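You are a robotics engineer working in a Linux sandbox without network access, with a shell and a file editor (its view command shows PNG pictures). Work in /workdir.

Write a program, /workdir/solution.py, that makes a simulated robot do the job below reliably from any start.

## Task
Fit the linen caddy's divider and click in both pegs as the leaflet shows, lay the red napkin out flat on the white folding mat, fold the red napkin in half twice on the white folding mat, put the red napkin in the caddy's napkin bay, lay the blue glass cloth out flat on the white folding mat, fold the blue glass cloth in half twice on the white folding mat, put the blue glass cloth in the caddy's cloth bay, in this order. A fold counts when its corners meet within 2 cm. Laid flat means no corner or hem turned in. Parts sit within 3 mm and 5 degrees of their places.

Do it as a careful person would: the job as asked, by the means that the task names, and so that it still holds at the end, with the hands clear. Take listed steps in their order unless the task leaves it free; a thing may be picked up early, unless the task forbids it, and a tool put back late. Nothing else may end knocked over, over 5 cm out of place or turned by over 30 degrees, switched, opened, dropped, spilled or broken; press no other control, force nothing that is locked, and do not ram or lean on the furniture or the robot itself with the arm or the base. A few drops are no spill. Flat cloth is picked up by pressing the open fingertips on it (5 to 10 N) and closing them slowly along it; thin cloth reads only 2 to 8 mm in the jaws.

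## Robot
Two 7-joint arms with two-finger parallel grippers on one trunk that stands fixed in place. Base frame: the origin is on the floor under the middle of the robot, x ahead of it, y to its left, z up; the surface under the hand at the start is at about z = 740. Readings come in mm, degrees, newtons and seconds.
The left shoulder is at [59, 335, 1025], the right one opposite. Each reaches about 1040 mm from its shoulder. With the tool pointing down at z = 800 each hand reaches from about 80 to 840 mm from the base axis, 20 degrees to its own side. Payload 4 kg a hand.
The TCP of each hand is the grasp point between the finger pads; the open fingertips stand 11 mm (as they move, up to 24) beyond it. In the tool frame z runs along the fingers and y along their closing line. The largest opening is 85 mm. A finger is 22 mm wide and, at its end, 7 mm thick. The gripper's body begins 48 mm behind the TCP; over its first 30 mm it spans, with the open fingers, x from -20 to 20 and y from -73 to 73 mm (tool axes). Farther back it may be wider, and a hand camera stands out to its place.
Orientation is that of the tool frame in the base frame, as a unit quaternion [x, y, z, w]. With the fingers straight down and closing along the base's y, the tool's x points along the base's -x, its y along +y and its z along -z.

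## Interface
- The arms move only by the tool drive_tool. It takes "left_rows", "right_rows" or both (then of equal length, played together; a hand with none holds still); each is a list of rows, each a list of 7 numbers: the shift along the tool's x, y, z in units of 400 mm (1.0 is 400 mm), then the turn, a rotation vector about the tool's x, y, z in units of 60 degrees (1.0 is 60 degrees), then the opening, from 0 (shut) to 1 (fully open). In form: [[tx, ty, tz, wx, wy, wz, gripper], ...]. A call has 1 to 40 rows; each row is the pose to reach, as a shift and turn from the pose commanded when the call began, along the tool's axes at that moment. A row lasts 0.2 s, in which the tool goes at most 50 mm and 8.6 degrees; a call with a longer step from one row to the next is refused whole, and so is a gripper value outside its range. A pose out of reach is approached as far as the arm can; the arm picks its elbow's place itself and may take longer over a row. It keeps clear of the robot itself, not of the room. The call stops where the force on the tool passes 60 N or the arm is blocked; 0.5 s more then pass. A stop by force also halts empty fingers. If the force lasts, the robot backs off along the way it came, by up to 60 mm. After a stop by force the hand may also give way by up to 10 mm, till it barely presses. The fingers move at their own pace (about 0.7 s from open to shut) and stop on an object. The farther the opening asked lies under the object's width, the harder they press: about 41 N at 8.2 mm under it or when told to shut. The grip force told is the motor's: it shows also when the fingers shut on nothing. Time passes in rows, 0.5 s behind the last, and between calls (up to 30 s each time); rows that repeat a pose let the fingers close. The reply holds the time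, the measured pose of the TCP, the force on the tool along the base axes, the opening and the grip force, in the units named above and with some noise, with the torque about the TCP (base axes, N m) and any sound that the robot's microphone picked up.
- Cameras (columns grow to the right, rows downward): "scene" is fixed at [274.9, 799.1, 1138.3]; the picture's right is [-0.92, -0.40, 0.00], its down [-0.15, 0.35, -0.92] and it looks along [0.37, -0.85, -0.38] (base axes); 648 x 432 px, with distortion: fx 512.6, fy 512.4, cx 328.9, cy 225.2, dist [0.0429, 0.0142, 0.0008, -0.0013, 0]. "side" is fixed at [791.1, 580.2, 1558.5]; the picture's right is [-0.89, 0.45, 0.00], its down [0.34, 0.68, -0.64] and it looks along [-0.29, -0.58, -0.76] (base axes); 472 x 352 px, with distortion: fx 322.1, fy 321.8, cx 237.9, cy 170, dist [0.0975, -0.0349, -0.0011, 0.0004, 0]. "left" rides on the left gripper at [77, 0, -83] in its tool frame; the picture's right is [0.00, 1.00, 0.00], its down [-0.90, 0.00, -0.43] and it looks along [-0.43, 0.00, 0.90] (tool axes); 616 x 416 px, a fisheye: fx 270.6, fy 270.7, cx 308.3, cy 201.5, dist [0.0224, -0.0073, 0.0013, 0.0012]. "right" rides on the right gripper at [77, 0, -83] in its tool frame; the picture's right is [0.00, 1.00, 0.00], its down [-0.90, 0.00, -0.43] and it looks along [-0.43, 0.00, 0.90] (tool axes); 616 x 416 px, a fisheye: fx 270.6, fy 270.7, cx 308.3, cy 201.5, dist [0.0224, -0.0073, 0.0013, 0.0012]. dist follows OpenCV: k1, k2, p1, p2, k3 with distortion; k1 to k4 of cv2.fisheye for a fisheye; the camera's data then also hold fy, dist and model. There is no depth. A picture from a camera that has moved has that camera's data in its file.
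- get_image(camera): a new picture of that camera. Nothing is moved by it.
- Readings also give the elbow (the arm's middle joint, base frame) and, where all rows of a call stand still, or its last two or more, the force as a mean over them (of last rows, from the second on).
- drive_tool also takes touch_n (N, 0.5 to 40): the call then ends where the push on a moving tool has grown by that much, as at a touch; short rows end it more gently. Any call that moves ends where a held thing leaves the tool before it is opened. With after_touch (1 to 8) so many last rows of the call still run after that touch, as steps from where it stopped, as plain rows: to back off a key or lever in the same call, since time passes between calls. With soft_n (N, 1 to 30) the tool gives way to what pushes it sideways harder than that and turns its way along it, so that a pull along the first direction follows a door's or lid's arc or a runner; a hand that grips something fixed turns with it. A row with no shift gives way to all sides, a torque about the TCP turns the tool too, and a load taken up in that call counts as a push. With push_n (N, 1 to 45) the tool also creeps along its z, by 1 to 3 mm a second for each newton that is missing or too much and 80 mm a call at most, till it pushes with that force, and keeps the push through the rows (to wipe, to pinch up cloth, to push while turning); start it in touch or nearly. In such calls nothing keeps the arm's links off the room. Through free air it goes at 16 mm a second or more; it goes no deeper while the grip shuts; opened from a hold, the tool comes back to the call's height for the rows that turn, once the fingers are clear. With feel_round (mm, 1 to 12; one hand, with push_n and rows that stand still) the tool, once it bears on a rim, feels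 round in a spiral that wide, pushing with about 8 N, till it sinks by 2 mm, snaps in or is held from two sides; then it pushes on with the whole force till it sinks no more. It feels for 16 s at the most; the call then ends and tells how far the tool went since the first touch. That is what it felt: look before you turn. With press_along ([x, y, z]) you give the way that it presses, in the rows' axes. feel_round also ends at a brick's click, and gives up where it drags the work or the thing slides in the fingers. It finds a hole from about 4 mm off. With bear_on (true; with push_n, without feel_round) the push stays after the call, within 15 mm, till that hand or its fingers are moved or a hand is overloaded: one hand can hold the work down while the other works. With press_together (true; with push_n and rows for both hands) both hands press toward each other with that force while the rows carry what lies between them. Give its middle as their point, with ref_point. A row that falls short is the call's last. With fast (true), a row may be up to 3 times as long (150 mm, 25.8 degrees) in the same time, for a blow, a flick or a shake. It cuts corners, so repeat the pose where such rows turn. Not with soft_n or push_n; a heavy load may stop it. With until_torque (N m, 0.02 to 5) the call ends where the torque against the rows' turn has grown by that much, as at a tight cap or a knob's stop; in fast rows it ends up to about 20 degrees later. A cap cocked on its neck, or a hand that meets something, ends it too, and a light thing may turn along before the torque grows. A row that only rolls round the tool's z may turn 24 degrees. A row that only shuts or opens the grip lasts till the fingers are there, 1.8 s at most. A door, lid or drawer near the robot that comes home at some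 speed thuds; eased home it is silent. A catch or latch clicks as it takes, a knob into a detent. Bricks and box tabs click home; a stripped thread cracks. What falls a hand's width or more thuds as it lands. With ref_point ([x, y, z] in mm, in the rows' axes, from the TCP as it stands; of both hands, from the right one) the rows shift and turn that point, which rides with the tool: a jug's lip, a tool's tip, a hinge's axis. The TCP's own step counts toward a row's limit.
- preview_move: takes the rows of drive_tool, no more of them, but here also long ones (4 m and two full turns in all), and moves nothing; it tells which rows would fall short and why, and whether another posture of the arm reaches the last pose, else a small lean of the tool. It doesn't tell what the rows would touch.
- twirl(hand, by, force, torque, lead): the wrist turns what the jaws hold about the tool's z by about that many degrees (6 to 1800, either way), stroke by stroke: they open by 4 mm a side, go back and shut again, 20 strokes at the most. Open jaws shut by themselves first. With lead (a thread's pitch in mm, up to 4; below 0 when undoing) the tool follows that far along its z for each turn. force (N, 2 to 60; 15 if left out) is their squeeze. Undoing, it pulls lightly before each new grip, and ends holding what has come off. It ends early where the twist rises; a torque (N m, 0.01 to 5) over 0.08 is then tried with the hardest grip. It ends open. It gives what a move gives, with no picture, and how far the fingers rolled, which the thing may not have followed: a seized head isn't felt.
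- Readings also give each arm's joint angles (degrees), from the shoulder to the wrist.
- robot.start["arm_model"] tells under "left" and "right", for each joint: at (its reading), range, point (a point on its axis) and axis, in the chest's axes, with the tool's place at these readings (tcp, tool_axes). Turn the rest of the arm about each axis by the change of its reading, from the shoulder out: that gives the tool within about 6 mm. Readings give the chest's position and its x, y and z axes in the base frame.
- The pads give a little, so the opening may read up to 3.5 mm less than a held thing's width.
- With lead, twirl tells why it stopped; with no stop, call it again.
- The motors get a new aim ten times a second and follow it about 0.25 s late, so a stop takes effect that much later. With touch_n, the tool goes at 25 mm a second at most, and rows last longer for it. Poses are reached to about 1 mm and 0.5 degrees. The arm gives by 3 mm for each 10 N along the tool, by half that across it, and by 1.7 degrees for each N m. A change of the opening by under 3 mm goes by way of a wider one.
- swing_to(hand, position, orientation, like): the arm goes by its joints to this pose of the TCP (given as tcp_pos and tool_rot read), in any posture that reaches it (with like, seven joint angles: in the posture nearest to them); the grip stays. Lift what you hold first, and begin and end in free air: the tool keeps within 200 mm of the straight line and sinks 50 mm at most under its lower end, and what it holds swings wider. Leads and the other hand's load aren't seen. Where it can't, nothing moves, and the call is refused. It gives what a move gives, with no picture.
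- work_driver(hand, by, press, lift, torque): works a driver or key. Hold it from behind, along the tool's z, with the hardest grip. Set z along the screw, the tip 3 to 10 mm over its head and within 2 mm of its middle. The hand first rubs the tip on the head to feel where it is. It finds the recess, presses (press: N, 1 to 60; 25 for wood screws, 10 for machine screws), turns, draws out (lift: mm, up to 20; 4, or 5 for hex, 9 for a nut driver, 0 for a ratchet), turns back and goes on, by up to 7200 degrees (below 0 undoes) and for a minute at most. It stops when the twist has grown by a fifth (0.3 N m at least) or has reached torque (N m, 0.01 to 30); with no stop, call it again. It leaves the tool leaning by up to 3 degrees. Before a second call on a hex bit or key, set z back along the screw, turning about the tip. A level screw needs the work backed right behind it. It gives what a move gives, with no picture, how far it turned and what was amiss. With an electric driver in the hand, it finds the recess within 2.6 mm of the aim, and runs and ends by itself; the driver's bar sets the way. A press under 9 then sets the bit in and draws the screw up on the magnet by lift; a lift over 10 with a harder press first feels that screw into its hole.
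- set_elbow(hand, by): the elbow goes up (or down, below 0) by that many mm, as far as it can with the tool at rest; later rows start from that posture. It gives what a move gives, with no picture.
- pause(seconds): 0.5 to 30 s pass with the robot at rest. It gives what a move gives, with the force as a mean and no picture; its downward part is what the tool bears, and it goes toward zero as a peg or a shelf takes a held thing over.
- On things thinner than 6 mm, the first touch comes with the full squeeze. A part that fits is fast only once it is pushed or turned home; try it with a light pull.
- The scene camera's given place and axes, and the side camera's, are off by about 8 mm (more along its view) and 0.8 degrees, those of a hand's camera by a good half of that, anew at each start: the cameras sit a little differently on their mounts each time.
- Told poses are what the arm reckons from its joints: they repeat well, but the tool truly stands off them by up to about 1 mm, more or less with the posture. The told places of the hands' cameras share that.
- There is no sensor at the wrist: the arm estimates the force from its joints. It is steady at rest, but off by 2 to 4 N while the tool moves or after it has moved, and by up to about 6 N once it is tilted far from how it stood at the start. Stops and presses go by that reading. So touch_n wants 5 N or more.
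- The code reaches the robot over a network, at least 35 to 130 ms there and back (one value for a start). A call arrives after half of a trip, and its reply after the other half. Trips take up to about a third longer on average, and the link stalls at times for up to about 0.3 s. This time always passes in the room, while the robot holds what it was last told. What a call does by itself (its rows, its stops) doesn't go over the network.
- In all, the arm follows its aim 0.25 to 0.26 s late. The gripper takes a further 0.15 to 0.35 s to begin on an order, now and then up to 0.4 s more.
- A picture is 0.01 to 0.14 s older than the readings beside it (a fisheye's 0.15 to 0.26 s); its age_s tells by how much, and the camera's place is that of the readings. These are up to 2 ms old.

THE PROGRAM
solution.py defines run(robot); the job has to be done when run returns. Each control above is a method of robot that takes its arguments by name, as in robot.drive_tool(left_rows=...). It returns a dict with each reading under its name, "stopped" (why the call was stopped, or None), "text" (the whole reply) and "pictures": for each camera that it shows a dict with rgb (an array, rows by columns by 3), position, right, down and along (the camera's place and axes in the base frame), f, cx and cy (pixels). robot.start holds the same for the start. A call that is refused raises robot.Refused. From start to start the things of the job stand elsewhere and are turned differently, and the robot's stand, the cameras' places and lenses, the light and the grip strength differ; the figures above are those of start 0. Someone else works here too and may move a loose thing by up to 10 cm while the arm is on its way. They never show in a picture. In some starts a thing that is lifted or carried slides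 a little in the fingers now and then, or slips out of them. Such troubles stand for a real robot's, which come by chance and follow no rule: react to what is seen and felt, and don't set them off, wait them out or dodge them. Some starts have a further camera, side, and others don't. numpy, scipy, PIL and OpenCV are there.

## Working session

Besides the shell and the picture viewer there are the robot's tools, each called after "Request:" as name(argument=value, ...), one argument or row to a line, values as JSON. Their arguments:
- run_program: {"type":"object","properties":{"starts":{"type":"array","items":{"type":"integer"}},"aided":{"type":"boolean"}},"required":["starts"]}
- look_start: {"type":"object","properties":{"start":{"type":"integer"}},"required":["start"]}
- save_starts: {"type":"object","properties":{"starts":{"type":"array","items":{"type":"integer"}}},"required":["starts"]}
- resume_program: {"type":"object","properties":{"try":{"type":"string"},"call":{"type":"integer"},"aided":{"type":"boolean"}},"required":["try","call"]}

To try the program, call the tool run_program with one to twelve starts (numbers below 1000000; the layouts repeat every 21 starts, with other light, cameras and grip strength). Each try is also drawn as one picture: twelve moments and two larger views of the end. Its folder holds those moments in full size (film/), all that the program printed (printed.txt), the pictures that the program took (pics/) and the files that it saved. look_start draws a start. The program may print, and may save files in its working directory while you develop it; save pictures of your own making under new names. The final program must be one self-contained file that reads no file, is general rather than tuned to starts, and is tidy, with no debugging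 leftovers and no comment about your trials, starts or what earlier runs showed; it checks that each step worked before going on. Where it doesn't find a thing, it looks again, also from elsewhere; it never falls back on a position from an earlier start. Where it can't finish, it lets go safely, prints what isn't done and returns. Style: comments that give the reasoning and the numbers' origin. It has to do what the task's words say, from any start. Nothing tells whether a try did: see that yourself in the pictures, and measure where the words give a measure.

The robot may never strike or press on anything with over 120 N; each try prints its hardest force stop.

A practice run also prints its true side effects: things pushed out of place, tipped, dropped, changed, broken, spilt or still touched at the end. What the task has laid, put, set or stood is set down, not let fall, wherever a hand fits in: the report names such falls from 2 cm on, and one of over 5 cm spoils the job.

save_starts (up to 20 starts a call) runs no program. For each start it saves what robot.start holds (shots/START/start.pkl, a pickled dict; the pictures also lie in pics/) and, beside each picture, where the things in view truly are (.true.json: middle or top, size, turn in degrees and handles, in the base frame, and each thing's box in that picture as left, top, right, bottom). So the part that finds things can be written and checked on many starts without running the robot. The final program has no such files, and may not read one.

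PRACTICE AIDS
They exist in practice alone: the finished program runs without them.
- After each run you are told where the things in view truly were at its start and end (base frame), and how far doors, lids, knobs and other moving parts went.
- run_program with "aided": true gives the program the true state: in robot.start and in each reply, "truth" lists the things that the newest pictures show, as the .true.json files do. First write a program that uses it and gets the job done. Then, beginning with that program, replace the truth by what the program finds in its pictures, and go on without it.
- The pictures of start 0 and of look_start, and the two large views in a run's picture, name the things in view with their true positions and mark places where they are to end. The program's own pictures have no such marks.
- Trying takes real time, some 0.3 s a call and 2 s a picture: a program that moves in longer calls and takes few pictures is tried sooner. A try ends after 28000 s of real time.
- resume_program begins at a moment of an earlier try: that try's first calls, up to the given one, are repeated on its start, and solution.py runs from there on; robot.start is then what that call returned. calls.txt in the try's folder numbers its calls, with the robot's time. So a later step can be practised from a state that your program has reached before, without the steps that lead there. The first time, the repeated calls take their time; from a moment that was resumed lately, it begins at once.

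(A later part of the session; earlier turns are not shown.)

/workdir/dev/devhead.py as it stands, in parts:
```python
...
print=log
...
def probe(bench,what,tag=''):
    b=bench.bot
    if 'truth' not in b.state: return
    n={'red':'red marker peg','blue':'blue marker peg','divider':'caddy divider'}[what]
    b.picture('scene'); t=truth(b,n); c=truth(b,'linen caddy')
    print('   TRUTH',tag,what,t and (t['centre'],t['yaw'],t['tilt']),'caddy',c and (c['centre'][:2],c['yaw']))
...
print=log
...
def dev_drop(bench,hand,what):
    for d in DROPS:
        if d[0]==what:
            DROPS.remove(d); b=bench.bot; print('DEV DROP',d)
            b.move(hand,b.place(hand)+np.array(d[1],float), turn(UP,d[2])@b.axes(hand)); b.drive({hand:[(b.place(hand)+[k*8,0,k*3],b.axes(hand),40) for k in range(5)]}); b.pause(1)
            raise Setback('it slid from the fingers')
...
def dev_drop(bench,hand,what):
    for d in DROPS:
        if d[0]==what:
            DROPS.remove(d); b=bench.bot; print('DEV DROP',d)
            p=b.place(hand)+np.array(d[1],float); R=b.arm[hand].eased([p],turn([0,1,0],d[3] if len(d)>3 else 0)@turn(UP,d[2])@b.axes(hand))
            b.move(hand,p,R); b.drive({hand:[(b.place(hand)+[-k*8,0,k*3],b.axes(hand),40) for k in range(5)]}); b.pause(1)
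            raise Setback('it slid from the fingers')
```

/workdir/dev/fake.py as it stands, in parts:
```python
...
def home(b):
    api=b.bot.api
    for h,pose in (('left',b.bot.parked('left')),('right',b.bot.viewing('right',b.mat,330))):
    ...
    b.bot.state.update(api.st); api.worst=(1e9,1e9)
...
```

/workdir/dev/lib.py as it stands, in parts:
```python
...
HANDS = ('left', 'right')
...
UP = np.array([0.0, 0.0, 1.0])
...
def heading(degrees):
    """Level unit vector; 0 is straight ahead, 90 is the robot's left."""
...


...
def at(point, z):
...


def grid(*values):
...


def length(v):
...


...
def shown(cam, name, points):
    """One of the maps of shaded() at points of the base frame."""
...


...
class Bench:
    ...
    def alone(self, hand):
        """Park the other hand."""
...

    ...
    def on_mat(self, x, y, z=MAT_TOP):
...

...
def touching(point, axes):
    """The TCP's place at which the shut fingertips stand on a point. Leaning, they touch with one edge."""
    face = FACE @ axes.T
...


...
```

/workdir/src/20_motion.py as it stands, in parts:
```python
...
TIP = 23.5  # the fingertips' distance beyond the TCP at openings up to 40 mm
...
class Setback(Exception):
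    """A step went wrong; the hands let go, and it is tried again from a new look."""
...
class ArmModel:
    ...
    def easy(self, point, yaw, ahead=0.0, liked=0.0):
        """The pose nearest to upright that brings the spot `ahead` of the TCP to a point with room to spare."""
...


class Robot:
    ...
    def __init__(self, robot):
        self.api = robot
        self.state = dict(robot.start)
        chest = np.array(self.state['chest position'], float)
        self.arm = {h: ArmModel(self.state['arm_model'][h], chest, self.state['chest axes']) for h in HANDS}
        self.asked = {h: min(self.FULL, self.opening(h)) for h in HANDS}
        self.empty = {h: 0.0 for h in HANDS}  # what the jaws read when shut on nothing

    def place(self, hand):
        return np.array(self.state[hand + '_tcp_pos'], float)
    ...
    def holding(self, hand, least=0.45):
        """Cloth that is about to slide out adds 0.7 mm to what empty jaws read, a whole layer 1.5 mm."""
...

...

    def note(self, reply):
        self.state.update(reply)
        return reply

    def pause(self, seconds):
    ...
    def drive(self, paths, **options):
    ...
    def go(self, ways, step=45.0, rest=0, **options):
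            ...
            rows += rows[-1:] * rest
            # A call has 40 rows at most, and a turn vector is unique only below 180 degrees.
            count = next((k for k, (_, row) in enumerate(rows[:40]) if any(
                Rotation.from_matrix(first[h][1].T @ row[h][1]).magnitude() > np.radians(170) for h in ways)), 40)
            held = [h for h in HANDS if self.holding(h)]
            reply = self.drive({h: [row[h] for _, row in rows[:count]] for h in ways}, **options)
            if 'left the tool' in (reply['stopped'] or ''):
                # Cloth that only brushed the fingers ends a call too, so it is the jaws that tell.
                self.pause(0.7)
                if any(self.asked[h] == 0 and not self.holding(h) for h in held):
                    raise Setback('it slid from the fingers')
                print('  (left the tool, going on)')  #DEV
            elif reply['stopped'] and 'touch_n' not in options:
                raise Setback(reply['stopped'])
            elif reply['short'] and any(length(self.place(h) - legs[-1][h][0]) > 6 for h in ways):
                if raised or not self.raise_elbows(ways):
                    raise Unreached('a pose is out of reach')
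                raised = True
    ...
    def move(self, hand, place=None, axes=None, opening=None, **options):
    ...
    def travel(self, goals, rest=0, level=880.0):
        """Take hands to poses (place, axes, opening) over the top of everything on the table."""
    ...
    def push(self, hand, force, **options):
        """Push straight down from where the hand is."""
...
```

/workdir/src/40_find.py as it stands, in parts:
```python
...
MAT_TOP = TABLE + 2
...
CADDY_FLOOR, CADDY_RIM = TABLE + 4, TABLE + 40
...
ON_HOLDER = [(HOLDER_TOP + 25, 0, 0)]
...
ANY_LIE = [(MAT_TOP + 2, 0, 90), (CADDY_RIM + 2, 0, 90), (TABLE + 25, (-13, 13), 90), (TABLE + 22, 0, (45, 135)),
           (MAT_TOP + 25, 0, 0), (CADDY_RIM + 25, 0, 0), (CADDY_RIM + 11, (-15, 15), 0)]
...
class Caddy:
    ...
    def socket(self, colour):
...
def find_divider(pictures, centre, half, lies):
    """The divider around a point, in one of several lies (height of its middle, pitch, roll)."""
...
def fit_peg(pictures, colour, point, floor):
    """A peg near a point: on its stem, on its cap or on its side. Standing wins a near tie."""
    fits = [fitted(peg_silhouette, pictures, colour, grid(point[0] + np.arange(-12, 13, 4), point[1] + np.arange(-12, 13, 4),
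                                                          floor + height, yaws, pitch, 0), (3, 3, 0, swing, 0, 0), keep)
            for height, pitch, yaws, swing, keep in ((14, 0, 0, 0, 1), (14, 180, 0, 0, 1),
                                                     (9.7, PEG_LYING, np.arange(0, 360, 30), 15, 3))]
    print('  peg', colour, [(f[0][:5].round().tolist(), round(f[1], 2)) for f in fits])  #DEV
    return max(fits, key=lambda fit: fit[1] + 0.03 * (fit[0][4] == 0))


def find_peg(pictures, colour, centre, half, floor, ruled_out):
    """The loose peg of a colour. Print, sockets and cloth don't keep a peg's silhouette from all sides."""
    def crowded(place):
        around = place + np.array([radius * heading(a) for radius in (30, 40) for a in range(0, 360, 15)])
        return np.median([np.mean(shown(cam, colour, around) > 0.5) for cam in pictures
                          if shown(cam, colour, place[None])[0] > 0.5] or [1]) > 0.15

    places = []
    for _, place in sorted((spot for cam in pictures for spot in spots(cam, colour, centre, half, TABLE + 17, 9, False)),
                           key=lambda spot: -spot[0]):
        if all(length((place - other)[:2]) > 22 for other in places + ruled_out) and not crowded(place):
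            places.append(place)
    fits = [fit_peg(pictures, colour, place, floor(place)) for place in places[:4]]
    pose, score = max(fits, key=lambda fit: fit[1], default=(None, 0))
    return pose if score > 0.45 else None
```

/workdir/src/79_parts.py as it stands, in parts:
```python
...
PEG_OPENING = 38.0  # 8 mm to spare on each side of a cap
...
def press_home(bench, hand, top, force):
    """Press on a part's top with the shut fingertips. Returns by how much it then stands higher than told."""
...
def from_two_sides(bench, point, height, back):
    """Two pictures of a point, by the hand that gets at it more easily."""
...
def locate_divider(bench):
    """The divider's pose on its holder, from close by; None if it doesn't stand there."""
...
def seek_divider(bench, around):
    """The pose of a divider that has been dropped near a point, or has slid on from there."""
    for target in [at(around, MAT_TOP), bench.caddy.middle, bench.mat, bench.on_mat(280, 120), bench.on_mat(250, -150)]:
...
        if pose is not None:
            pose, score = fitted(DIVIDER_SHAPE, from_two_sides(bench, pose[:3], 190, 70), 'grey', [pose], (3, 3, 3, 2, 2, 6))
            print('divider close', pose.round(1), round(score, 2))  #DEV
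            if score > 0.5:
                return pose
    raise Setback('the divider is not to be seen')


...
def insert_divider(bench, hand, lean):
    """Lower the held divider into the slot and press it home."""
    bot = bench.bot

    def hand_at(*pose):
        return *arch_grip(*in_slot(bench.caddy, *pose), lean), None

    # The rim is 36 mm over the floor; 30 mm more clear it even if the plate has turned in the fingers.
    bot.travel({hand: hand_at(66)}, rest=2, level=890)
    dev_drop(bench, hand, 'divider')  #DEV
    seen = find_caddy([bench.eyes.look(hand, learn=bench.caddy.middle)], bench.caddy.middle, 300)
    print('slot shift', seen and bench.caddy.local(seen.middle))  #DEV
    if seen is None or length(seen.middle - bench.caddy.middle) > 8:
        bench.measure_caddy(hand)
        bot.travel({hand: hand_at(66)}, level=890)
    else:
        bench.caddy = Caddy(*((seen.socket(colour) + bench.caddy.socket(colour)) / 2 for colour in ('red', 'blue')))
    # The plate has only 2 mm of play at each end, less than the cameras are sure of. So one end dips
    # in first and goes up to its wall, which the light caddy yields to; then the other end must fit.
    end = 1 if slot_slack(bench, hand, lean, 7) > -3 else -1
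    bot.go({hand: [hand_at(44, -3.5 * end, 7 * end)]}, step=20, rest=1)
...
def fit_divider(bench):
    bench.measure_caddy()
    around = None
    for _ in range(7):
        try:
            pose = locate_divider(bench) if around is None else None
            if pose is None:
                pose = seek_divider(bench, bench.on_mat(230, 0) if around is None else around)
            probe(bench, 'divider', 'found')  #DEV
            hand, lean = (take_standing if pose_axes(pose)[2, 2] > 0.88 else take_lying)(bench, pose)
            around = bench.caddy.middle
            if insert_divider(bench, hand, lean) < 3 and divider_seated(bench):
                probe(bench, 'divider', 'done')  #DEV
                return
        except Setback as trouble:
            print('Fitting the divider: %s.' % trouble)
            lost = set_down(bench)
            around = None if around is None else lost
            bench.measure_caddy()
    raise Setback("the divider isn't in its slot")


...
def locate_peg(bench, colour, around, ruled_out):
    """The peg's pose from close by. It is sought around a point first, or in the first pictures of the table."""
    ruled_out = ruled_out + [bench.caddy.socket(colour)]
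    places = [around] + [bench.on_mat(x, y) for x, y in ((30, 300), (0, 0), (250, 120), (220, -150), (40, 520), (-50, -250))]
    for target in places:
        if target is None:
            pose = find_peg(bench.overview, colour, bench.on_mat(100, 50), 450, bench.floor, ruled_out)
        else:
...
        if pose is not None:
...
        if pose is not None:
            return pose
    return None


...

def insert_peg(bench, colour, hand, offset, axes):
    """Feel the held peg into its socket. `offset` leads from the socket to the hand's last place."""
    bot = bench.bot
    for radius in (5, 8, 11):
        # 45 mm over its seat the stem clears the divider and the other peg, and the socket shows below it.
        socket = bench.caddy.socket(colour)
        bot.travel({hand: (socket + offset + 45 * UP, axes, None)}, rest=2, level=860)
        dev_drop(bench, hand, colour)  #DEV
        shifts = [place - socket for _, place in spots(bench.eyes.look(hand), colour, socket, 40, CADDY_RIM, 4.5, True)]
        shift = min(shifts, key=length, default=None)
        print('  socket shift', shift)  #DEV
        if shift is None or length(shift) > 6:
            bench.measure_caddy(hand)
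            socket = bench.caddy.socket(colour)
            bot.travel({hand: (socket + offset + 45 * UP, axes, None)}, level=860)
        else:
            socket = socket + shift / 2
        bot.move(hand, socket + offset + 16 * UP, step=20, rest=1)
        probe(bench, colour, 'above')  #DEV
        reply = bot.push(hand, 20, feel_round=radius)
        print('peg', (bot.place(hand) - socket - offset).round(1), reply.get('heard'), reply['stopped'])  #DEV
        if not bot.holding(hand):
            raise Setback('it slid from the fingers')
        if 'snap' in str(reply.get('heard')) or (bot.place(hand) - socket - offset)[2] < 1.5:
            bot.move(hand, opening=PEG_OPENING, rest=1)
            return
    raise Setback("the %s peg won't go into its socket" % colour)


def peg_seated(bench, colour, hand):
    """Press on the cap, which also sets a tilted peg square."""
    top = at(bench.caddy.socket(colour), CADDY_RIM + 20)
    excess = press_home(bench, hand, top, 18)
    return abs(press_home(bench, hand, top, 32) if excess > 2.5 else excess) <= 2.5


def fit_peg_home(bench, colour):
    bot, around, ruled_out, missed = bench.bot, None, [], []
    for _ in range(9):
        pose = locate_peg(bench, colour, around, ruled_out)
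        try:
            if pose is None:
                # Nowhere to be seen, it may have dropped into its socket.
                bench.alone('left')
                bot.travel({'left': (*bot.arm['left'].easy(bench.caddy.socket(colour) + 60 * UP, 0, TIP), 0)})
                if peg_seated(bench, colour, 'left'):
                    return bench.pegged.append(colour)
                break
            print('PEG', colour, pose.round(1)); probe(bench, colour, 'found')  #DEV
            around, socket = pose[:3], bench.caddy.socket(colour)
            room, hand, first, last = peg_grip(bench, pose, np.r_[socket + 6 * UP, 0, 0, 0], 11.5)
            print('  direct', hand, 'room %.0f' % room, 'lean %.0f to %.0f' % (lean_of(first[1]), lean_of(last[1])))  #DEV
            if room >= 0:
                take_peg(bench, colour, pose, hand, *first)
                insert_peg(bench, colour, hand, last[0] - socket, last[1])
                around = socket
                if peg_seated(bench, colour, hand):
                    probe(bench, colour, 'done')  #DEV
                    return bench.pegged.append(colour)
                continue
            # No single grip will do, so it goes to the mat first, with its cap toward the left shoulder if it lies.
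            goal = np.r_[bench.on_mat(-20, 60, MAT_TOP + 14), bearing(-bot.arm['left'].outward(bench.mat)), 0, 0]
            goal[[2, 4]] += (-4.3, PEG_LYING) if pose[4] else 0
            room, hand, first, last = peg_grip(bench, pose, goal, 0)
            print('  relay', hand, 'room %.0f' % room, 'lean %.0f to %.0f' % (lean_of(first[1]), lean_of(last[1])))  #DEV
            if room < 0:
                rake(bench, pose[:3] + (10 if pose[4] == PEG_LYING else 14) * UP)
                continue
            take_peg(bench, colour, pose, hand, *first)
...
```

```bash
cd /workdir; python3 - <<'E'
s=open('src/40_find.py').read()
s=s.replace("""    return max(fits, key=lambda fit: fit[1] + 0.03 * (fit[0][4] == 0))
""","""    pose, score = max(fits, key=lambda fit: fit[1] + 0.03 * (fit[0][4] == 0))
    # A round letter has a peg's silhouette too, but it isn't filled.
    inside = np.array([shown(cam, colour, pose[:3] + grid(*[(-4, 0, 4)] * 3)) for cam in pictures])
    return pose, score * (np.nansum(inside) / max(np.isfinite(inside).sum(), 1)) ** 2
""")
s=s.replace("""    pose, score = max(fits, key=lambda fit: fit[1], default=(None, 0))
    return pose if score > 0.45 else None""","""    pose, score = max((fit for fit in fits if all(length((fit[0][:3] - other)[:2]) > 22 for other in ruled_out)),
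                      key=lambda fit: fit[1], default=(None, 0))
    return pose if score > 0.33 else None""")
open('src/40_find.py','w').write(s)

s=open('src/20_motion.py').read()
s=s.replace("""                self.pause(0.7)
                if any(self.asked""","""                self.drive({h: [self.pose(h)] * 3 for h in held or ways})
                if any(self.asked""")
s=s.replace("""    def note(self, reply):
        self.state.update(reply)
""","""    def note(self, reply):
        self.state.update(reply)
        self.snaps += 'snap' in str(reply.get('heard'))
""")
s=s.replace("""        self.empty = {h: 0.0 for h in HANDS}  # what the jaws read when shut on nothing
""","""        self.empty = {h: 0.0 for h in HANDS}  # what the jaws read when shut on nothing
        self.snaps = 0  # how many the microphone has picked up
""")
open('src/20_motion.py','w').write(s)

s=open('src/79_parts.py').read()
s=s.replace("""    dev_drop(bench, hand, 'divider')  #DEV
""","""    dev_drop(bench, hand, 'divider')  #DEV
    if not bot.holding(hand):
        raise Setback('it slid from the fingers')
""")
s=s.replace("""            pose = locate_divider(bench) if around is None else None
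            if pose is None:
                pose = seek_divider(bench, bench.on_mat(230, 0) if around is None else around)
""","""            pose = locate_divider(bench) if around is None else None
            if pose is None:
                pose = seek_divider(bench, bench.on_mat(230, 0) if around is None else around)
""")
s=s.replace("""    for target in [at(around, MAT_TOP), bench.caddy.middle, bench.mat, bench.on_mat(280, 120), bench.on_mat(250, -150)]:
        pose = find_divider(from_two_sides(bench, target, 280, 60), target, 200, ANY_LIE)
""","""    for target in [at(around, MAT_TOP), bench.caddy.middle, bench.mat, bench.on_mat(280, 120), bench.on_mat(250, -150)]:
        pose = find_divider(from_two_sides(bench, target, 280, 60), target, 200, ANY_LIE + ON_HOLDER)
        if pose is not None and any(length((pose[:3] - (one + other) / 2)[:2]) < 35 for one, other, *_ in bench.holder[1:]):
            standing = locate_divider(bench)
            if standing is not None:
                return standing
""")
a=s.index("def insert_peg(bench"); b=s.index("def fit_peg_home(")
t=s[a:b]
t=t.replace("reply = bot.push(hand, 20, feel_round=radius)","snaps = bot.snaps\n        reply = bot.push(hand, 20, feel_round=radius)")
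t=t.replace("""        if 'snap' in str(reply.get('heard')) or (bot.place(hand) - socket - offset)[2] < 1.5:
            bot.move(hand, opening=PEG_OPENING, rest=1)
            return
""","""        if bot.snaps > snaps or (bot.place(hand) - socket - offset)[2] < 1.5:
            bot.move(hand, opening=PEG_OPENING, rest=1)
            return bot.snaps > snaps
""")
t=t.replace('''`offset` leads from the socket to the hand's last place."""''','''`offset` leads from the socket to the hand's last place.

    Returns whether it was heard to snap in."""''')
t=t[:t.index("def peg_seated(")]+'''def peg_seated(bench, colour, hand, snapped):
    """Press on the cap to feel its height. A peg that is wedged askew stands 2 mm high and is rocked home."""
    bot, top = bench.bot, at(bench.caddy.socket(colour), CADDY_RIM + 20)
    snaps, excess = bot.snaps, press_home(bench, hand, top, 18)
    if -3 < excess < 9 and (excess > 1.4 or not snapped and bot.snaps == snaps):
        place, axes = touching(top, bot.axes(hand)), bot.axes(hand)
        bot.move(hand, place + (excess + 3) * UP, step=20)
        circle = [place + excess * UP + min(a / 40, 4, (760 - a) / 40) * heading(a) for a in np.r_[0, 0, 0, 0:761:25]]
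        bot.drive({hand: [(point, axes, 0) for point in circle]}, push_n=22, press_along=(axes.T @ -UP).tolist())
        print('rocked', bot.snaps - snaps)  #DEV
        excess = press_home(bench, hand, top, 18)
    return -3 < excess < (2 if snapped or bot.snaps > snaps else 1.2)


'''
s=s[:a]+t+s[b:]
s=s.replace("if peg_seated(bench, colour, 'left'):","if peg_seated(bench, colour, 'left', False):")
s=s.replace("""            if pose is None:
                # Nowhere to be seen, it may have dropped into its socket.
                bench.alone('left')
                bot.travel({'left': (*bot.arm['left'].easy(bench.caddy.socket(colour) + 60 * UP, 0, TIP), 0)})
                if peg_seated(bench, colour, 'left', False):
                    return bench.pegged.append(colour)
                break
""","""            if pose is None:
                # Nowhere to be seen, it has dropped into its socket or is stuck in it.
                bench.alone('left')
                bot.travel({'left': (*bot.arm['left'].easy(bench.caddy.socket(colour) + 60 * UP, 0, TIP), 0)})
                if peg_seated(bench, colour, 'left', False):
                    return bench.pegged.append(colour)
                pose = np.r_[bench.caddy.socket(colour) + 8 * UP, 0, 0, 0]
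""")
s=s.replace("""                insert_peg(bench, colour, hand, last[0] - socket, last[1])
                around = socket
                if peg_seated(bench, colour, hand):
                    probe(bench, colour, 'done')  #DEV
                    return bench.pegged.append(colour)
                continue
""","""                snapped = insert_peg(bench, colour, hand, last[0] - socket, last[1])
                around = socket
                if peg_seated(bench, colour, hand, snapped):
                    probe(bench, colour, 'done')  #DEV
                    return bench.pegged.append(colour)
                continue
""")
# a peg that sits in its socket is not sought all over the table
s=s.replace("""        pose = locate_peg(bench, colour, around, ruled_out)
        try:
""","""        try:
            pose = locate_peg(bench, colour, around, ruled_out)
""")
s=s.replace("""        if target is None:
            pose = find_peg(bench.overview, colour, bench.on_mat(100, 50), 450, bench.floor, ruled_out)
        else:
            pose = find_peg(from_two_sides(bench, at(target, MAT_TOP), 290, 20), colour, target, 260, bench.floor, ruled_out)
""","""        if target is None:
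            pose = find_peg(bench.overview, colour, bench.on_mat(100, 50), 450, bench.floor, ruled_out)
        elif length((target - ruled_out[-1])[:2]) < 25 and in_socket(bench, colour) is not None:
            return in_socket(bench, colour)
        else:
            pose = find_peg(from_two_sides(bench, at(target, MAT_TOP), 290, 20), colour, target, 260, bench.floor, ruled_out)
""") if False else s
open('src/79_parts.py','w').write(s)
E
sed -n '/^def locate_peg/,/^def take_peg/p;/^def fit_peg_home/,$p' src/79_parts.py
```

```text
def locate_peg(bench, colour, around, ruled_out):
    """The peg's pose from close by. It is sought around a point first, or in the first pictures of the table."""
    ruled_out = ruled_out + [bench.caddy.socket(colour)]
    places = [around] + [bench.on_mat(x, y) for x, y in ((30, 300), (0, 0), (250, 120), (220, -150), (40, 520), (-50, -250))]
    for target in places:
        if target is None:
            pose = find_peg(bench.overview, colour, bench.on_mat(100, 50), 450, bench.floor, ruled_out)
        else:
            pose = find_peg(from_two_sides(bench, at(target, MAT_TOP), 290, 20), colour, target, 260, bench.floor, ruled_out)
        if pose is not None:
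            pose = find_peg(from_two_sides(bench, pose[:3], 190, 70), colour, pose, 130, bench.floor, ruled_out)
        if pose is not None:
            return pose
    return None


def take_peg(bench, colour, pose, hand, place, axes):
def fit_peg_home(bench, colour):
    bot, around, ruled_out, missed = bench.bot, None, [], []
    for _ in range(9):
        try:
            pose = locate_peg(bench, colour, around, ruled_out)
            if pose is None:
                # Nowhere to be seen, it has dropped into its socket or is stuck in it.
                bench.alone('left')
                bot.travel({'left': (*bot.arm['left'].easy(bench.caddy.socket(colour) + 60 * UP, 0, TIP), 0)})
                if peg_seated(bench, colour, 'left', False):
                    return bench.pegged.append(colour)
                pose = np.r_[bench.caddy.socket(colour) + 8 * UP, 0, 0, 0]
            print('PEG', colour, pose.round(1)); probe(bench, colour, 'found')  #DEV
            around, socket = pose[:3], bench.caddy.socket(colour)
            room, hand, first, last = peg_grip(bench, pose, np.r_[socket + 6 * UP, 0, 0, 0], 11.5)
            print('  direct', hand, 'room %.0f' % room, 'lean %.0f to %.0f' % (lean_of(first[1]), lean_of(last[1])))  #DEV
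            if room >= 0:
                take_peg(bench, colour, pose, hand, *first)
                snapped = insert_peg(bench, colour, hand, last[0] - socket, last[1])
                around = socket
                if peg_seated(bench, colour, hand, snapped):
                    probe(bench, colour, 'done')  #DEV
                    return bench.pegged.append(colour)
                continue
            # No single grip will do, so it goes to the mat first, with its cap toward the left shoulder if it lies.
            goal = np.r_[bench.on_mat(-20, 60, MAT_TOP + 14), bearing(-bot.arm['left'].outward(bench.mat)), 0, 0]
            goal[[2, 4]] += (-4.3, PEG_LYING) if pose[4] else 0
            room, hand, first, last = peg_grip(bench, pose, goal, 0)
            print('  relay', hand, 'room %.0f' % room, 'lean %.0f to %.0f' % (lean_of(first[1]), lean_of(last[1])))  #DEV
            if room < 0:
                rake(bench, pose[:3] + (10 if pose[4] == PEG_LYING else 14) * UP)
                continue
            take_peg(bench, colour, pose, hand, *first)
            bot.travel({hand: (last[0] + 18 * UP, last[1], None)})
            bot.move(hand, last[0], step=5, touch_n=6)
            bot.go({hand: [(None, None, PEG_OPENING)] * 3 + [(last[0] + 50 * UP, None, None)]})
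            around = goal[:3]
        except Setback as trouble:
            print('Fitting the %s peg: %s.' % (colour, trouble))
            # What escapes the fingers twice at one place is not the peg.
            ruled_out += [point for point in missed if length(point - around) < 3 and 'slid' not in str(trouble)]
            missed.append(around)
            around = set_down(bench)
            bench.measure_caddy()
    raise Setback("the %s peg isn't in its socket" % colour)
```

```bash
cd /workdir; cat src/70_outline.py src/75_hands.py
```

```text
# ---------------------------------------------------------------- seeing cloth

CLOTH_SIDES = {'red': np.array([290.0, 290.0]), 'blue': np.array([263.0, 303.0])}  # as they lie when laid out
TAUT_SIDES = {'red': np.array([297.0, 297.0]), 'blue': np.array([275.0, 310.0])}  # and when drawn straight

Vertex = collections.namedtuple('Vertex', 'index point inward angle')


class Outline:
    """A cloth's outline from above: points 2 mm apart, counter-clockwise."""

    def __init__(self, rim, whole):
        self.whole = whole
        flat = rim[:, :2].astype(np.float32)
        if cv2.contourArea(flat, oriented=True) < 0:
            rim = rim[::-1]
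        run = np.r_[0, np.cumsum(length(np.diff(rim, axis=0, append=rim[:1])))]
        self.rim = np.stack([np.interp(np.arange(0, run[-1], 2), run[:-1], values, period=run[-1]) for values in rim.T], -1)
        self.area = cv2.contourArea(flat)
        box = cv2.boxPoints(cv2.minAreaRect(flat))
        self.box = np.insert(box if cv2.contourArea(box, oriented=True) > 0 else box[::-1], 2, rim[0, 2], axis=1).astype(float)
        self.middle = self.box.mean(0)

    def vertices(self):
        """The convex bends of the outline, judged over 24 mm each way."""
        before, after = (np.roll(self.rim, shift, 0) - self.rim for shift in (12, -12))
        angles = np.where(np.cross(after, before)[:, 2] > 0, angle(before, after), 180)
        return [Vertex(k, self.rim[k], unit(unit(before[k]) + unit(after[k])), angles[k])
                for k in np.flatnonzero((angles == ndimage.minimum_filter1d(angles, 21, mode='wrap')) & (angles < 150))]

    def stretch(self, first, last):
        return np.roll(self.rim, -first, 0)[:(last - first) % len(self.rim) + 1]

    def waviness(self, first, last):
        """How far the outline between two of its points strays from the straight line."""
        part = self.stretch(first, last)
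        return length(np.cross(part - part[0], unit(part[-1] - part[0]))).max()

    def corners(self):
        """The four corners of a flat cloth, and how far short of each it ends.

        A corner is where its two hems would meet. Hems bow by 10 mm, so each is followed only near
        the corner, yet beyond the 25 mm that a pinched tip spoils."""
        def meeting(one, other):
            lines = []
            for part in (one, other):
                dx, dy, x, y = cv2.fitLine(part[:, :2].astype(np.float32), cv2.DIST_HUBER, 2, 0.01, 0.01).ravel()
                lines.append((dy, -dx, dx * y - dy * x))
            meet = np.cross(*lines)
            return at(meet / (meet[2] + 1e-9), self.box[0, 2])

        found = []
        for corner in self.box:
            rim = np.roll(self.rim, -int(length(self.rim - corner).argmin()), 0)
            point = meeting(rim[14:48], rim[-48:-14])
            found.append(point if length(point - corner) < 45 and angle(rim[40] - rim[14], rim[-40] - rim[-14]) < 115 else corner)
        return np.array(found), np.array([length(self.rim - corner).min() for corner in found])

    def nearest(self, point):
        return int(length(self.rim - point).argmin())


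def outline_in(cam, colour, centre, allowed, z=MAT_TOP + 2):
    """The largest patch of a colour where `allowed` holds, or None if it is too small for a cloth."""
    view = TopView(cam, centre, 330, z)
    patch = ((np.nan_to_num(shown(cam, colour, view.grid)) > 0.5) & allowed(view.grid)).astype(np.uint8)
    # The glass cloth's white stripes are 6 mm wide.
    patch = cv2.morphologyEx(patch, cv2.MORPH_CLOSE, cv2.getStructuringElement(cv2.MORPH_ELLIPSE, (13, 13)))
    patch = cv2.morphologyEx(patch, cv2.MORPH_OPEN, np.ones((3, 3)))
    rim = max(cv2.findContours(patch, cv2.RETR_EXTERNAL, cv2.CHAIN_APPROX_NONE)[0], key=cv2.contourArea, default=None)
    if rim is None or cv2.contourArea(rim) < 4000:
        return None
    columns, rows = rim[:, 0].T
    whole = ndimage.binary_erosion(view.seen, iterations=4)[rows, columns].all()
    return Outline(ndimage.gaussian_filter1d(view.points(rim[:, 0]), 1.5, axis=0, mode='wrap'), whole)


def see_cloth(bench, colour, around):
    """The cloth's outline from straight above. It is sought around a point first, then all over the table."""
    bot = bench.bot

    def on_table(points):
        # The floor tiles, which are red too, show beyond the table's edge, 25 mm before the mat.
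        x, y, _ = np.moveaxis((points - bench.mat) @ bench.mat_axes, -1, 0)
        for p in MASKS: x = np.where(length((points - p)[..., :2]) < 22, 999, x)  #DEV
        return (x > -MAT_HALF[0] - 22) & (x < 330) & (bench.caddy.local(points)[..., 1] < 95)

    for target in [around] + [bench.on_mat(x, y) for x, y in ((0, -350), (0, 0), (30, 290), (50, -620))]:
        for height in (420, 470, 500):
            hand = 'right' if target[1] < 130 else 'left'
            other = HANDS[hand == 'left']
            bot.travel({hand: bot.viewing(hand, target, height), other: bot.parked(other)}, rest=2)
            cam = bench.eyes.look(hand)
            outline = outline_in(cam, colour, target, on_table)
            sketch(bench, colour, cam, outline, target)  #DEV
            if outline is None:
                break
            if outline.whole and length((outline.middle - target)[:2]) < 130:
                return outline
            target = outline.middle
        else:
            return outline
    raise Setback('the %s cloth is not to be seen' % colour)


# ---------------------------------------------------------------- handling cloth

# A point of a hand's course. `tips` are places for the fingertips' lowest point, all with the same
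# tool axes. The fingers close along `way`. `pitch` puts the wrist ahead along the way and `roll` to
# the left of it; each degree that reach takes from the pitch costs `firm`.
Station = collections.namedtuple('Station', 'tips way pitch firm opening roll care', defaults=(0, 0, 0))
# A pinch: the outer finger lands `outside` an edge and the inner one `width` mm farther `inward`.
# Of that width the outer finger covers `sweep`. It is lower by `drop`, which lets it scrape the mat.
# A leaning fingertip scrapes with one corner only, so each square degree of lean costs `care`.
Grip = collections.namedtuple('Grip', 'edge inward width outside sweep drop care')

WIPE = 38.0
LEANS = np.arange(-44, 45, 4.0)


def edge_grip(bench, edge, inward, width, outside=6, drop=2.2):
    """A pinch on the cloth's edge. The wider it is, the better it holds and the more it kinks the cloth.

    The inner finger holds the cloth still and the outer one sweeps, but only as far as the mat's
    edge if it lands beside the mat: it would catch on that step."""
    steps = np.arange(0, width + 1, 2.0)
    ends = edge + (steps[:, None, None] - outside) * inward + np.outer([-11, 11], np.cross(UP, inward))
    inside = (MAT_HALF - np.abs((ends - bench.mat) @ bench.mat_axes)[..., :2]).min(2).max(1)
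    catches = inside[0] < 2 and inside.max() > -2
    return Grip(edge, inward, width, outside, steps[np.argmax(inside > -4)] if catches else width, drop,
                np.interp(width, (44, 52), (0.15, 0.03)))


def anchor(grip):
    """Where the fingers meet."""
    return grip.edge + (grip.sweep - grip.outside) * grip.inward


def pinch_station(bench, grip):
    outer, inner = (grip.edge + (along - grip.outside) * grip.inward for along in (0, grip.width))
    drop = grip.drop + bench.floor(inner) - bench.floor(outer)
    return Station([at((outer + inner) / 2, bench.floor(outer))], grip.inward, -np.degrees(drop / grip.width), 4, grip.width, 0, grip.care)


def release_station(tips, way, pitch=15, wipe=WIPE):
    """Pinched cloth stands upright in the jaws; pitched ahead, it falls forward when they open."""
    return Station([tips, tips + wipe * way], way, pitch, 0.6, 16)


def hand_options(bench, hand, course, facing, liked):
    """For each lean about the closing line that the hand may grip with: its cost and the poses along a course.

    `liked` is the lean of a grip that is already made."""
    arm, every = bench.bot.arm[hand], np.arange(len(LEANS))
    gripping = LEANS if liked is None else np.full(len(LEANS), liked)
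    total, chosen, wound = (0.4 * np.abs(gripping) + course[0].care * gripping ** 2) * (liked is None), [], None
    for tips, way, pitch, firm, opening, roll, _ in course:
        # Only in free air may the hand roll otherwise than wished.
        changes, rolls = grid(np.arange(-60, 61, 5) if firm < 1 else [0],
                              roll + np.arange(-45, 46, 15) if firm < 0.3 else [roll]).T
        axes = turn(np.cross(UP, way), pitch + changes) @ tool(bearing(way) + 90 * facing, LEANS[:, None] - facing * rolls)
        offsets = -TIP * axes[..., 2] + (np.abs(axes[..., 2, :2]) @ [11, opening / 2 + 4])[..., None] * UP
        cost = firm * np.abs(changes) + 0.12 * np.abs(rolls - roll)
        for point in tips:
            cost = cost + np.interp(arm.slack(point + offsets, axes), (-300, 6, 60), (900, 1, 0))
            if point[2] < CADDY_FLOOR + 70:
                cost = cost + np.interp(clearance(point + offsets, axes, opening, bench.obstacles()), (-40, 1, 6), (1500, 25, 0))
        # A change of lean twists the cloth in the jaws, and the last joint can't pass from one of its ends to the other.
        twist = np.abs(LEANS - gripping[:, None])[..., None]
        cost = cost + (1e3 * twist if firm >= 1 else firm * (0.2 * twist + 0.012 * twist ** 2))
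        last_joint = arm.wrist(tips[0] + offsets, axes)[3]
        cost = cost + np.interp(np.abs(last_joint), (110, 135, 160), (0, 2, 15))
        if wound is not None:
            cost = cost + np.maximum(np.abs(last_joint - wound[:, None, None]) - 100, 0)
        if not chosen and liked is not None:
            cost = cost + 1e3 * (every[:, None] != every)[..., None]
        best = np.unravel_index(cost.reshape(len(LEANS), -1).argmin(1), last_joint.shape)
        total, wound = total + cost[(every, *best)], last_joint[best]
        chosen.append([(tips[0] + offset, rot, None) for offset, rot in zip(offsets[best], axes[best])])
    return list(zip(total, zip(*chosen)))


def plan(bench, courses, facings=None, leans=None, room=28):
    """The cheapest poses along one or two hands' courses that keep the arms apart, and their cost.

    A facing is 1 for the camera left of the way and -1 for right."""
    options = [sorted((option for facing in ((1, -1) if facings is None else facings[hand])
                       for option in hand_options(bench, hand, course, facing, leans[hand] if leans else None)),
                      key=lambda option: option[0])[:20] for hand, course in courses.items()]
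    for choice in sorted(itertools.product(*options), key=lambda choice: sum(cost for cost, _ in choice)):
        poses = {hand: list(option[1]) for hand, option in zip(courses, choice)}
        if len(poses) == 1 or all(bench.bot.gap(*pair) > room for pair in zip(poses['left'], poses['right'])):
            return sum(cost for cost, _ in choice), poses
    return np.inf, None


def lean_of(axes):
    return np.degrees(np.arcsin(axes[2, 0]))


def facing_of(axes, way):
    return 1 if np.cross(way, axes[:, 0])[2] > 0 else -1


def facing_away(grips):
    """Facings that keep two hands' cameras on their outer sides."""
    middle = np.mean([anchor(grip) for grip in grips.values()], 0)
    return {h: (1 if np.cross(grip.inward, anchor(grip) - middle)[2] > 0 else -1,) for h, grip in grips.items()}


def hover(bench, grips, poses):
    """Go above the first poses of the courses, and tell whether the robot finds all of them in reach."""
    bot = bench.bot
    for hand in set(HANDS) - set(grips):
        bench.alone(HANDS[hand == 'left'])
    # Hands that work side by side turn into their poses farther apart.
    middle = np.mean([poses[h][0][0] for h in grips], 0)
    aside = {h: unit(poses[h][0][0] - middle) * max(110 - length(poses[h][0][0] - middle), 0) for h in grips}
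    bot.travel({h: (poses[h][0][0] + aside[h] + 60 * UP, poses[h][0][1], grip.width) for h, grip in grips.items()})
    bot.go({h: [(poses[h][0][0] + 35 * UP, None, None)] for h in grips}, step=30, rest=1)
    bot.raise_elbows(grips)
    joints(bench, 'hover')  #DEV
    return bot.reaches(poses)


def first_in_reach(bench, options):
    """Hover for the cheapest of (cost, grips, poses, ...) that the robot can carry out, and return it."""
    for option in sorted(options, key=lambda option: option[0])[:4]:
        if option[0] < 150 and hover(bench, *option[1:3]):
            return option
    raise Setback('the arms would not reach')


def pinch(bench, grips, poses, press=12):
    """Press the open fingertips down and close them slowly, then lift a little to see that they hold."""
    bot = bench.bot
    for attempt in range(3):
        # A miss has pushed the edge in, so the next try is wider on that side.
        widths = {h: grip.width + 9 * attempt for h, grip in grips.items()}
        sweeps = {h: (2 * grip.sweep / grip.width - 1) * grip.inward for h, grip in grips.items()}
        starts = {h: (poses[h][0][0] + 3.6 * attempt * sweeps[h], poses[h][0][1], widths[h]) for h in grips}
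        if attempt and any(clearance(*start, bench.obstacles()) < 1 for start in starts.values()):
            break
        bot.go({h: [(place + rise * UP, axes, width) for rise in (22, 22, 22, 4)[0 if attempt else 2:]]
                for h, (place, axes, width) in starts.items()}, step=30, rest=1)
        first = dict(widths)  #DEV
        for _ in range(3):
            # A row that only shuts would last till the fingers are there, hence the 0.3 mm to and fro.
            widths = {h: bot.opening(h) for h in grips}
            shares = np.r_[0, 0, np.linspace(0, 1, 3 + int(max(widths.values()) / 5)), 1]
            if not bot.drive({h: [(bot.place(h) + 0.42 * widths[h] * share * sweeps[h] + 0.3 * (k % 2) * grip.inward,
                                   bot.axes(h), widths[h] * (1 - share)) for k, share in enumerate(shares)]
                              for h, grip in grips.items()}, push_n=press)['stopped']:
                break
        # The first 4 mm only take the push off, which lets the jaws finish closing.
        bot.drive({h: [(bot.place(h) + rise * UP, bot.axes(h), 0) for rise in (4, 4.3, 4)] for h in grips})
        if any(bot.opening(h) > 20 for h in grips):
            bot.go({h: [(None, None, widths[h]), (bot.place(h) + 60 * UP, None, None)] for h in grips})
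            raise Setback('the fingers caught on something hard')
        bot.drive({h: [(bot.place(h) + rise * UP + rise / 2 * sweeps[h], bot.axes(h), 0) for rise in (8, 15, 15)] for h in grips})
        print('  pinched', [(h[0], 'W%d' % first[h], 'lean%d' % lean_of(bot.axes(h)), bot.opening(h)) for h in grips], in_jaws(bench, grips))  #DEV
        grips = {h: grip for h, grip in grips.items() if not bot.holding(h, 1.15)}
        if not grips:
            return
    raise Setback('the fingers missed the cloth')


def room_ahead(bench, place, axes, opening, way, wanted):
    """How much of a wanted way a hand can go before it comes within 3 mm of the caddy or the holder."""
    steps = np.arange(0, wanted + 1, 2.0)
    blocked = clearance(place + steps[:, None] * way, axes, opening, bench.obstacles()) < 3
    return steps[max(blocked.argmax() - 1, 0)] if blocked.any() else wanted


def release(bench, ways, wipe=WIPE):
    """Open while moving on, so that the rear finger stays behind the cloth and then strokes it down."""
    bot = bench.bot
    starts = {h: bot.place(h) for h in ways}
    room = {h: room_ahead(bench, starts[h], bot.axes(h), 16, way, wipe) for h, way in ways.items()}
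    bot.drive({h: [(starts[h] + min(ahead, room[h]) * way, bot.axes(h), 16) for ahead in (0, 1, 3, 5, 6, 6)] for h, way in ways.items()})
    bot.go({h: [(starts[h] + room[h] * way + rise * UP, None, None) for rise in (0, 30)] for h, way in ways.items()}, step=12)


def lay_hem(bench, ways):
    """Let go of a hem that stands in the jaws, and turn it down.

    The rear finger follows the hem's own arc: a level stroke would drag the cloth along."""
    bot = bench.bot
    starts = {h: bot.place(h) for h in ways}
    room = {h: room_ahead(bench, starts[h] - 3 * UP, bot.axes(h), 14, way, 24) for h, way in ways.items()}
    arc = (0, 0), (1, 0), (3, 0), (5, 0), (5, 0), (5, 7), (5, 14), (12, 13), (18, 9), (22, 3), (24, -2), (24, -3), (24, -3), (24, 8), (24, 35)
    print('  room', room)  #DEV
    bot.drive({h: [(starts[h] + min(ahead, room[h]) * way + rise * UP, bot.axes(h), 14) for ahead, rise in arc] for h, way in ways.items()})


def smoothing_station(bench, pin, outward, pitch):
    return Station([at(pin + along * outward, bench.floor(pin) + 1.5) for along in (4, 35)], outward, -pitch, 4, 70, 0, 0.03)


def smooth(bench, pins, pitch=1.2):
    """Hold the cloth down with one finger and sweep the other one outward over it, by opening the jaws.

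    That turns down what stands up, opens what is turned in on top and draws out ridges, all without
    shifting the cloth. `pins` lists (where the holding finger goes, the way outward); two hands
    work at a time where they can."""
    bot, pins = bench.bot, list(pins)

    def pose(hand, opening, rise):
        station, axes = stations[hand], poses[hand][0][1]
        across = axes[:, 1] * np.sign(axes[:, 1] @ station.way)
        return (station.tips[0] + (opening / 2 - 4) * across - finger_reach(opening) * axes[:, 2]
                + (11 * abs(axes[2, 0]) + rise) * UP, axes)

    while pins:
        options = []
        for shares in [{h: 0} for h in HANDS] + [dict(zip(HANDS, pair)) for k in range(1, len(pins)) for pair in ((0, k), (k, 0))]:
            if len(shares) == 1 or (pins[shares['left']][0] - pins[shares['right']][0])[1] > 120:
                stations = {h: smoothing_station(bench, *pins[k], pitch) for h, k in shares.items()}
                cost, poses = plan(bench, {h: [station] for h, station in stations.items()})
                options.append((cost - 12 * len(shares), shares, stations, poses))
        cost, shares, stations, poses = min(options, key=lambda option: option[0])
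        pins = [pin for k, pin in enumerate(pins) if k not in shares.values()]
        if cost > 60:
            print('  smooth skipped', round(cost))  #DEV
            continue
        bot.travel({h: (*pose(h, 8, 30), 8) if h in shares else bot.parked(h) for h in HANDS}, level=830)
        bot.go({h: [(*pose(h, 8, 4), 8)] for h in shares}, step=25, rest=1)
        # The fingers begin a row later than the arm, so they are told a row earlier.
        openings = np.r_[8, 8, 8, np.linspace(8, 70, 13), 70, 70]
        bot.drive({h: [(*pose(h, before, 4 - 0.3 * (k % 2)), opening) for k, (before, opening) in enumerate(zip(openings, openings[1:]))]
                   for h in shares}, push_n=P['ironF'])
        print('  smoothed', round(cost), [(h[0], 'lean%d' % lean_of(bot.axes(h)), 'z%.1f' % (bot.place(h) - pose(h, 70, 0)[0])[2], bot.opening(h), bot.force(h).round().tolist()) for h in shares], bot.state['stopped'] or '')  #DEV
        bot.go({h: [(bot.place(h) + 30 * UP, None, None)] for h in shares}, step=25)


def drag(bench, hand):
    """Let the cloth hang from one hand and lay it out toward the right, so that a corner trails on the mat."""
    bot = bench.bot
    start, end = bench.on_mat(10, 135), bench.on_mat(P['drag_x'], -215)
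    way = unit(end - start)
    # The longest hang is the diagonal, 420 mm.
    course = [Station([start + (end - start) * share + rise * UP], way, 10, 0.1)
              for share, rise in ((0, 420), (0.05, 330), (0.45, 150), (0.86, 45))]
    poses = plan(bench, {hand: course + [release_station(end + 6 * UP, way, 25)]}, leans={hand: 0})[1][hand]
    bot.travel({hand: poses[0]}, rest=2, level=1020)
    bot.raise_elbows([hand])
    bot.go({hand: poses[1:]}, step=35)
    head = bot.tips(hand)
    release(bench, {hand: way})
    return head, way


def put_down(bench):
    """After a setback: lay down whatever cloth is still held, and lift the hands clear."""
    bot = bench.bot
    high = [h for h in HANDS if bot.holding(h) and bot.tips(h)[2] > CADDY_RIM + 30]
    try:
        if len(high) == 2:
            # The plain way for two hands: ahead and down as far as they get, without turning.
            shift = bench.on_mat(110, -20, MAT_TOP + 25) - (bot.tips('left') + bot.tips('right')) / 2
            bot.drive({h: bot.between(bot.pose(h), (bot.place(h) + shift, bot.axes(h), 0), 16) for h in HANDS})
            high = [h for h in HANDS if bot.tips(h)[2] > CADDY_RIM + 30][-1:]
        free = [h for h in HANDS if h not in high]
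        bot.go({h: [(None, None, max(bot.asked[h], 25))] for h in free}, rest=3)
        bot.travel({h: bot.parked(h) for h in free})
        for hand in high:
            drag(bench, hand)
    except Setback as trouble:
        print('  put_down:', trouble)  #DEV
        for hand in HANDS:
            if bot.holding(hand):
                place, axes, _ = bot.pose(hand)
                level = CADDY_RIM + 60 if clearance(at(place, MAT_TOP + 45), axes, 30, bench.obstacles()) < 5 else MAT_TOP + 45
                bot.drive({hand: bot.between(bot.pose(hand), (at(place, level), axes, 0), 14)})
            bot.drive({hand: [(bot.place(hand) + rise * UP, bot.axes(hand), 40) for rise in (0, 0, 0, 30, 60)]})
```

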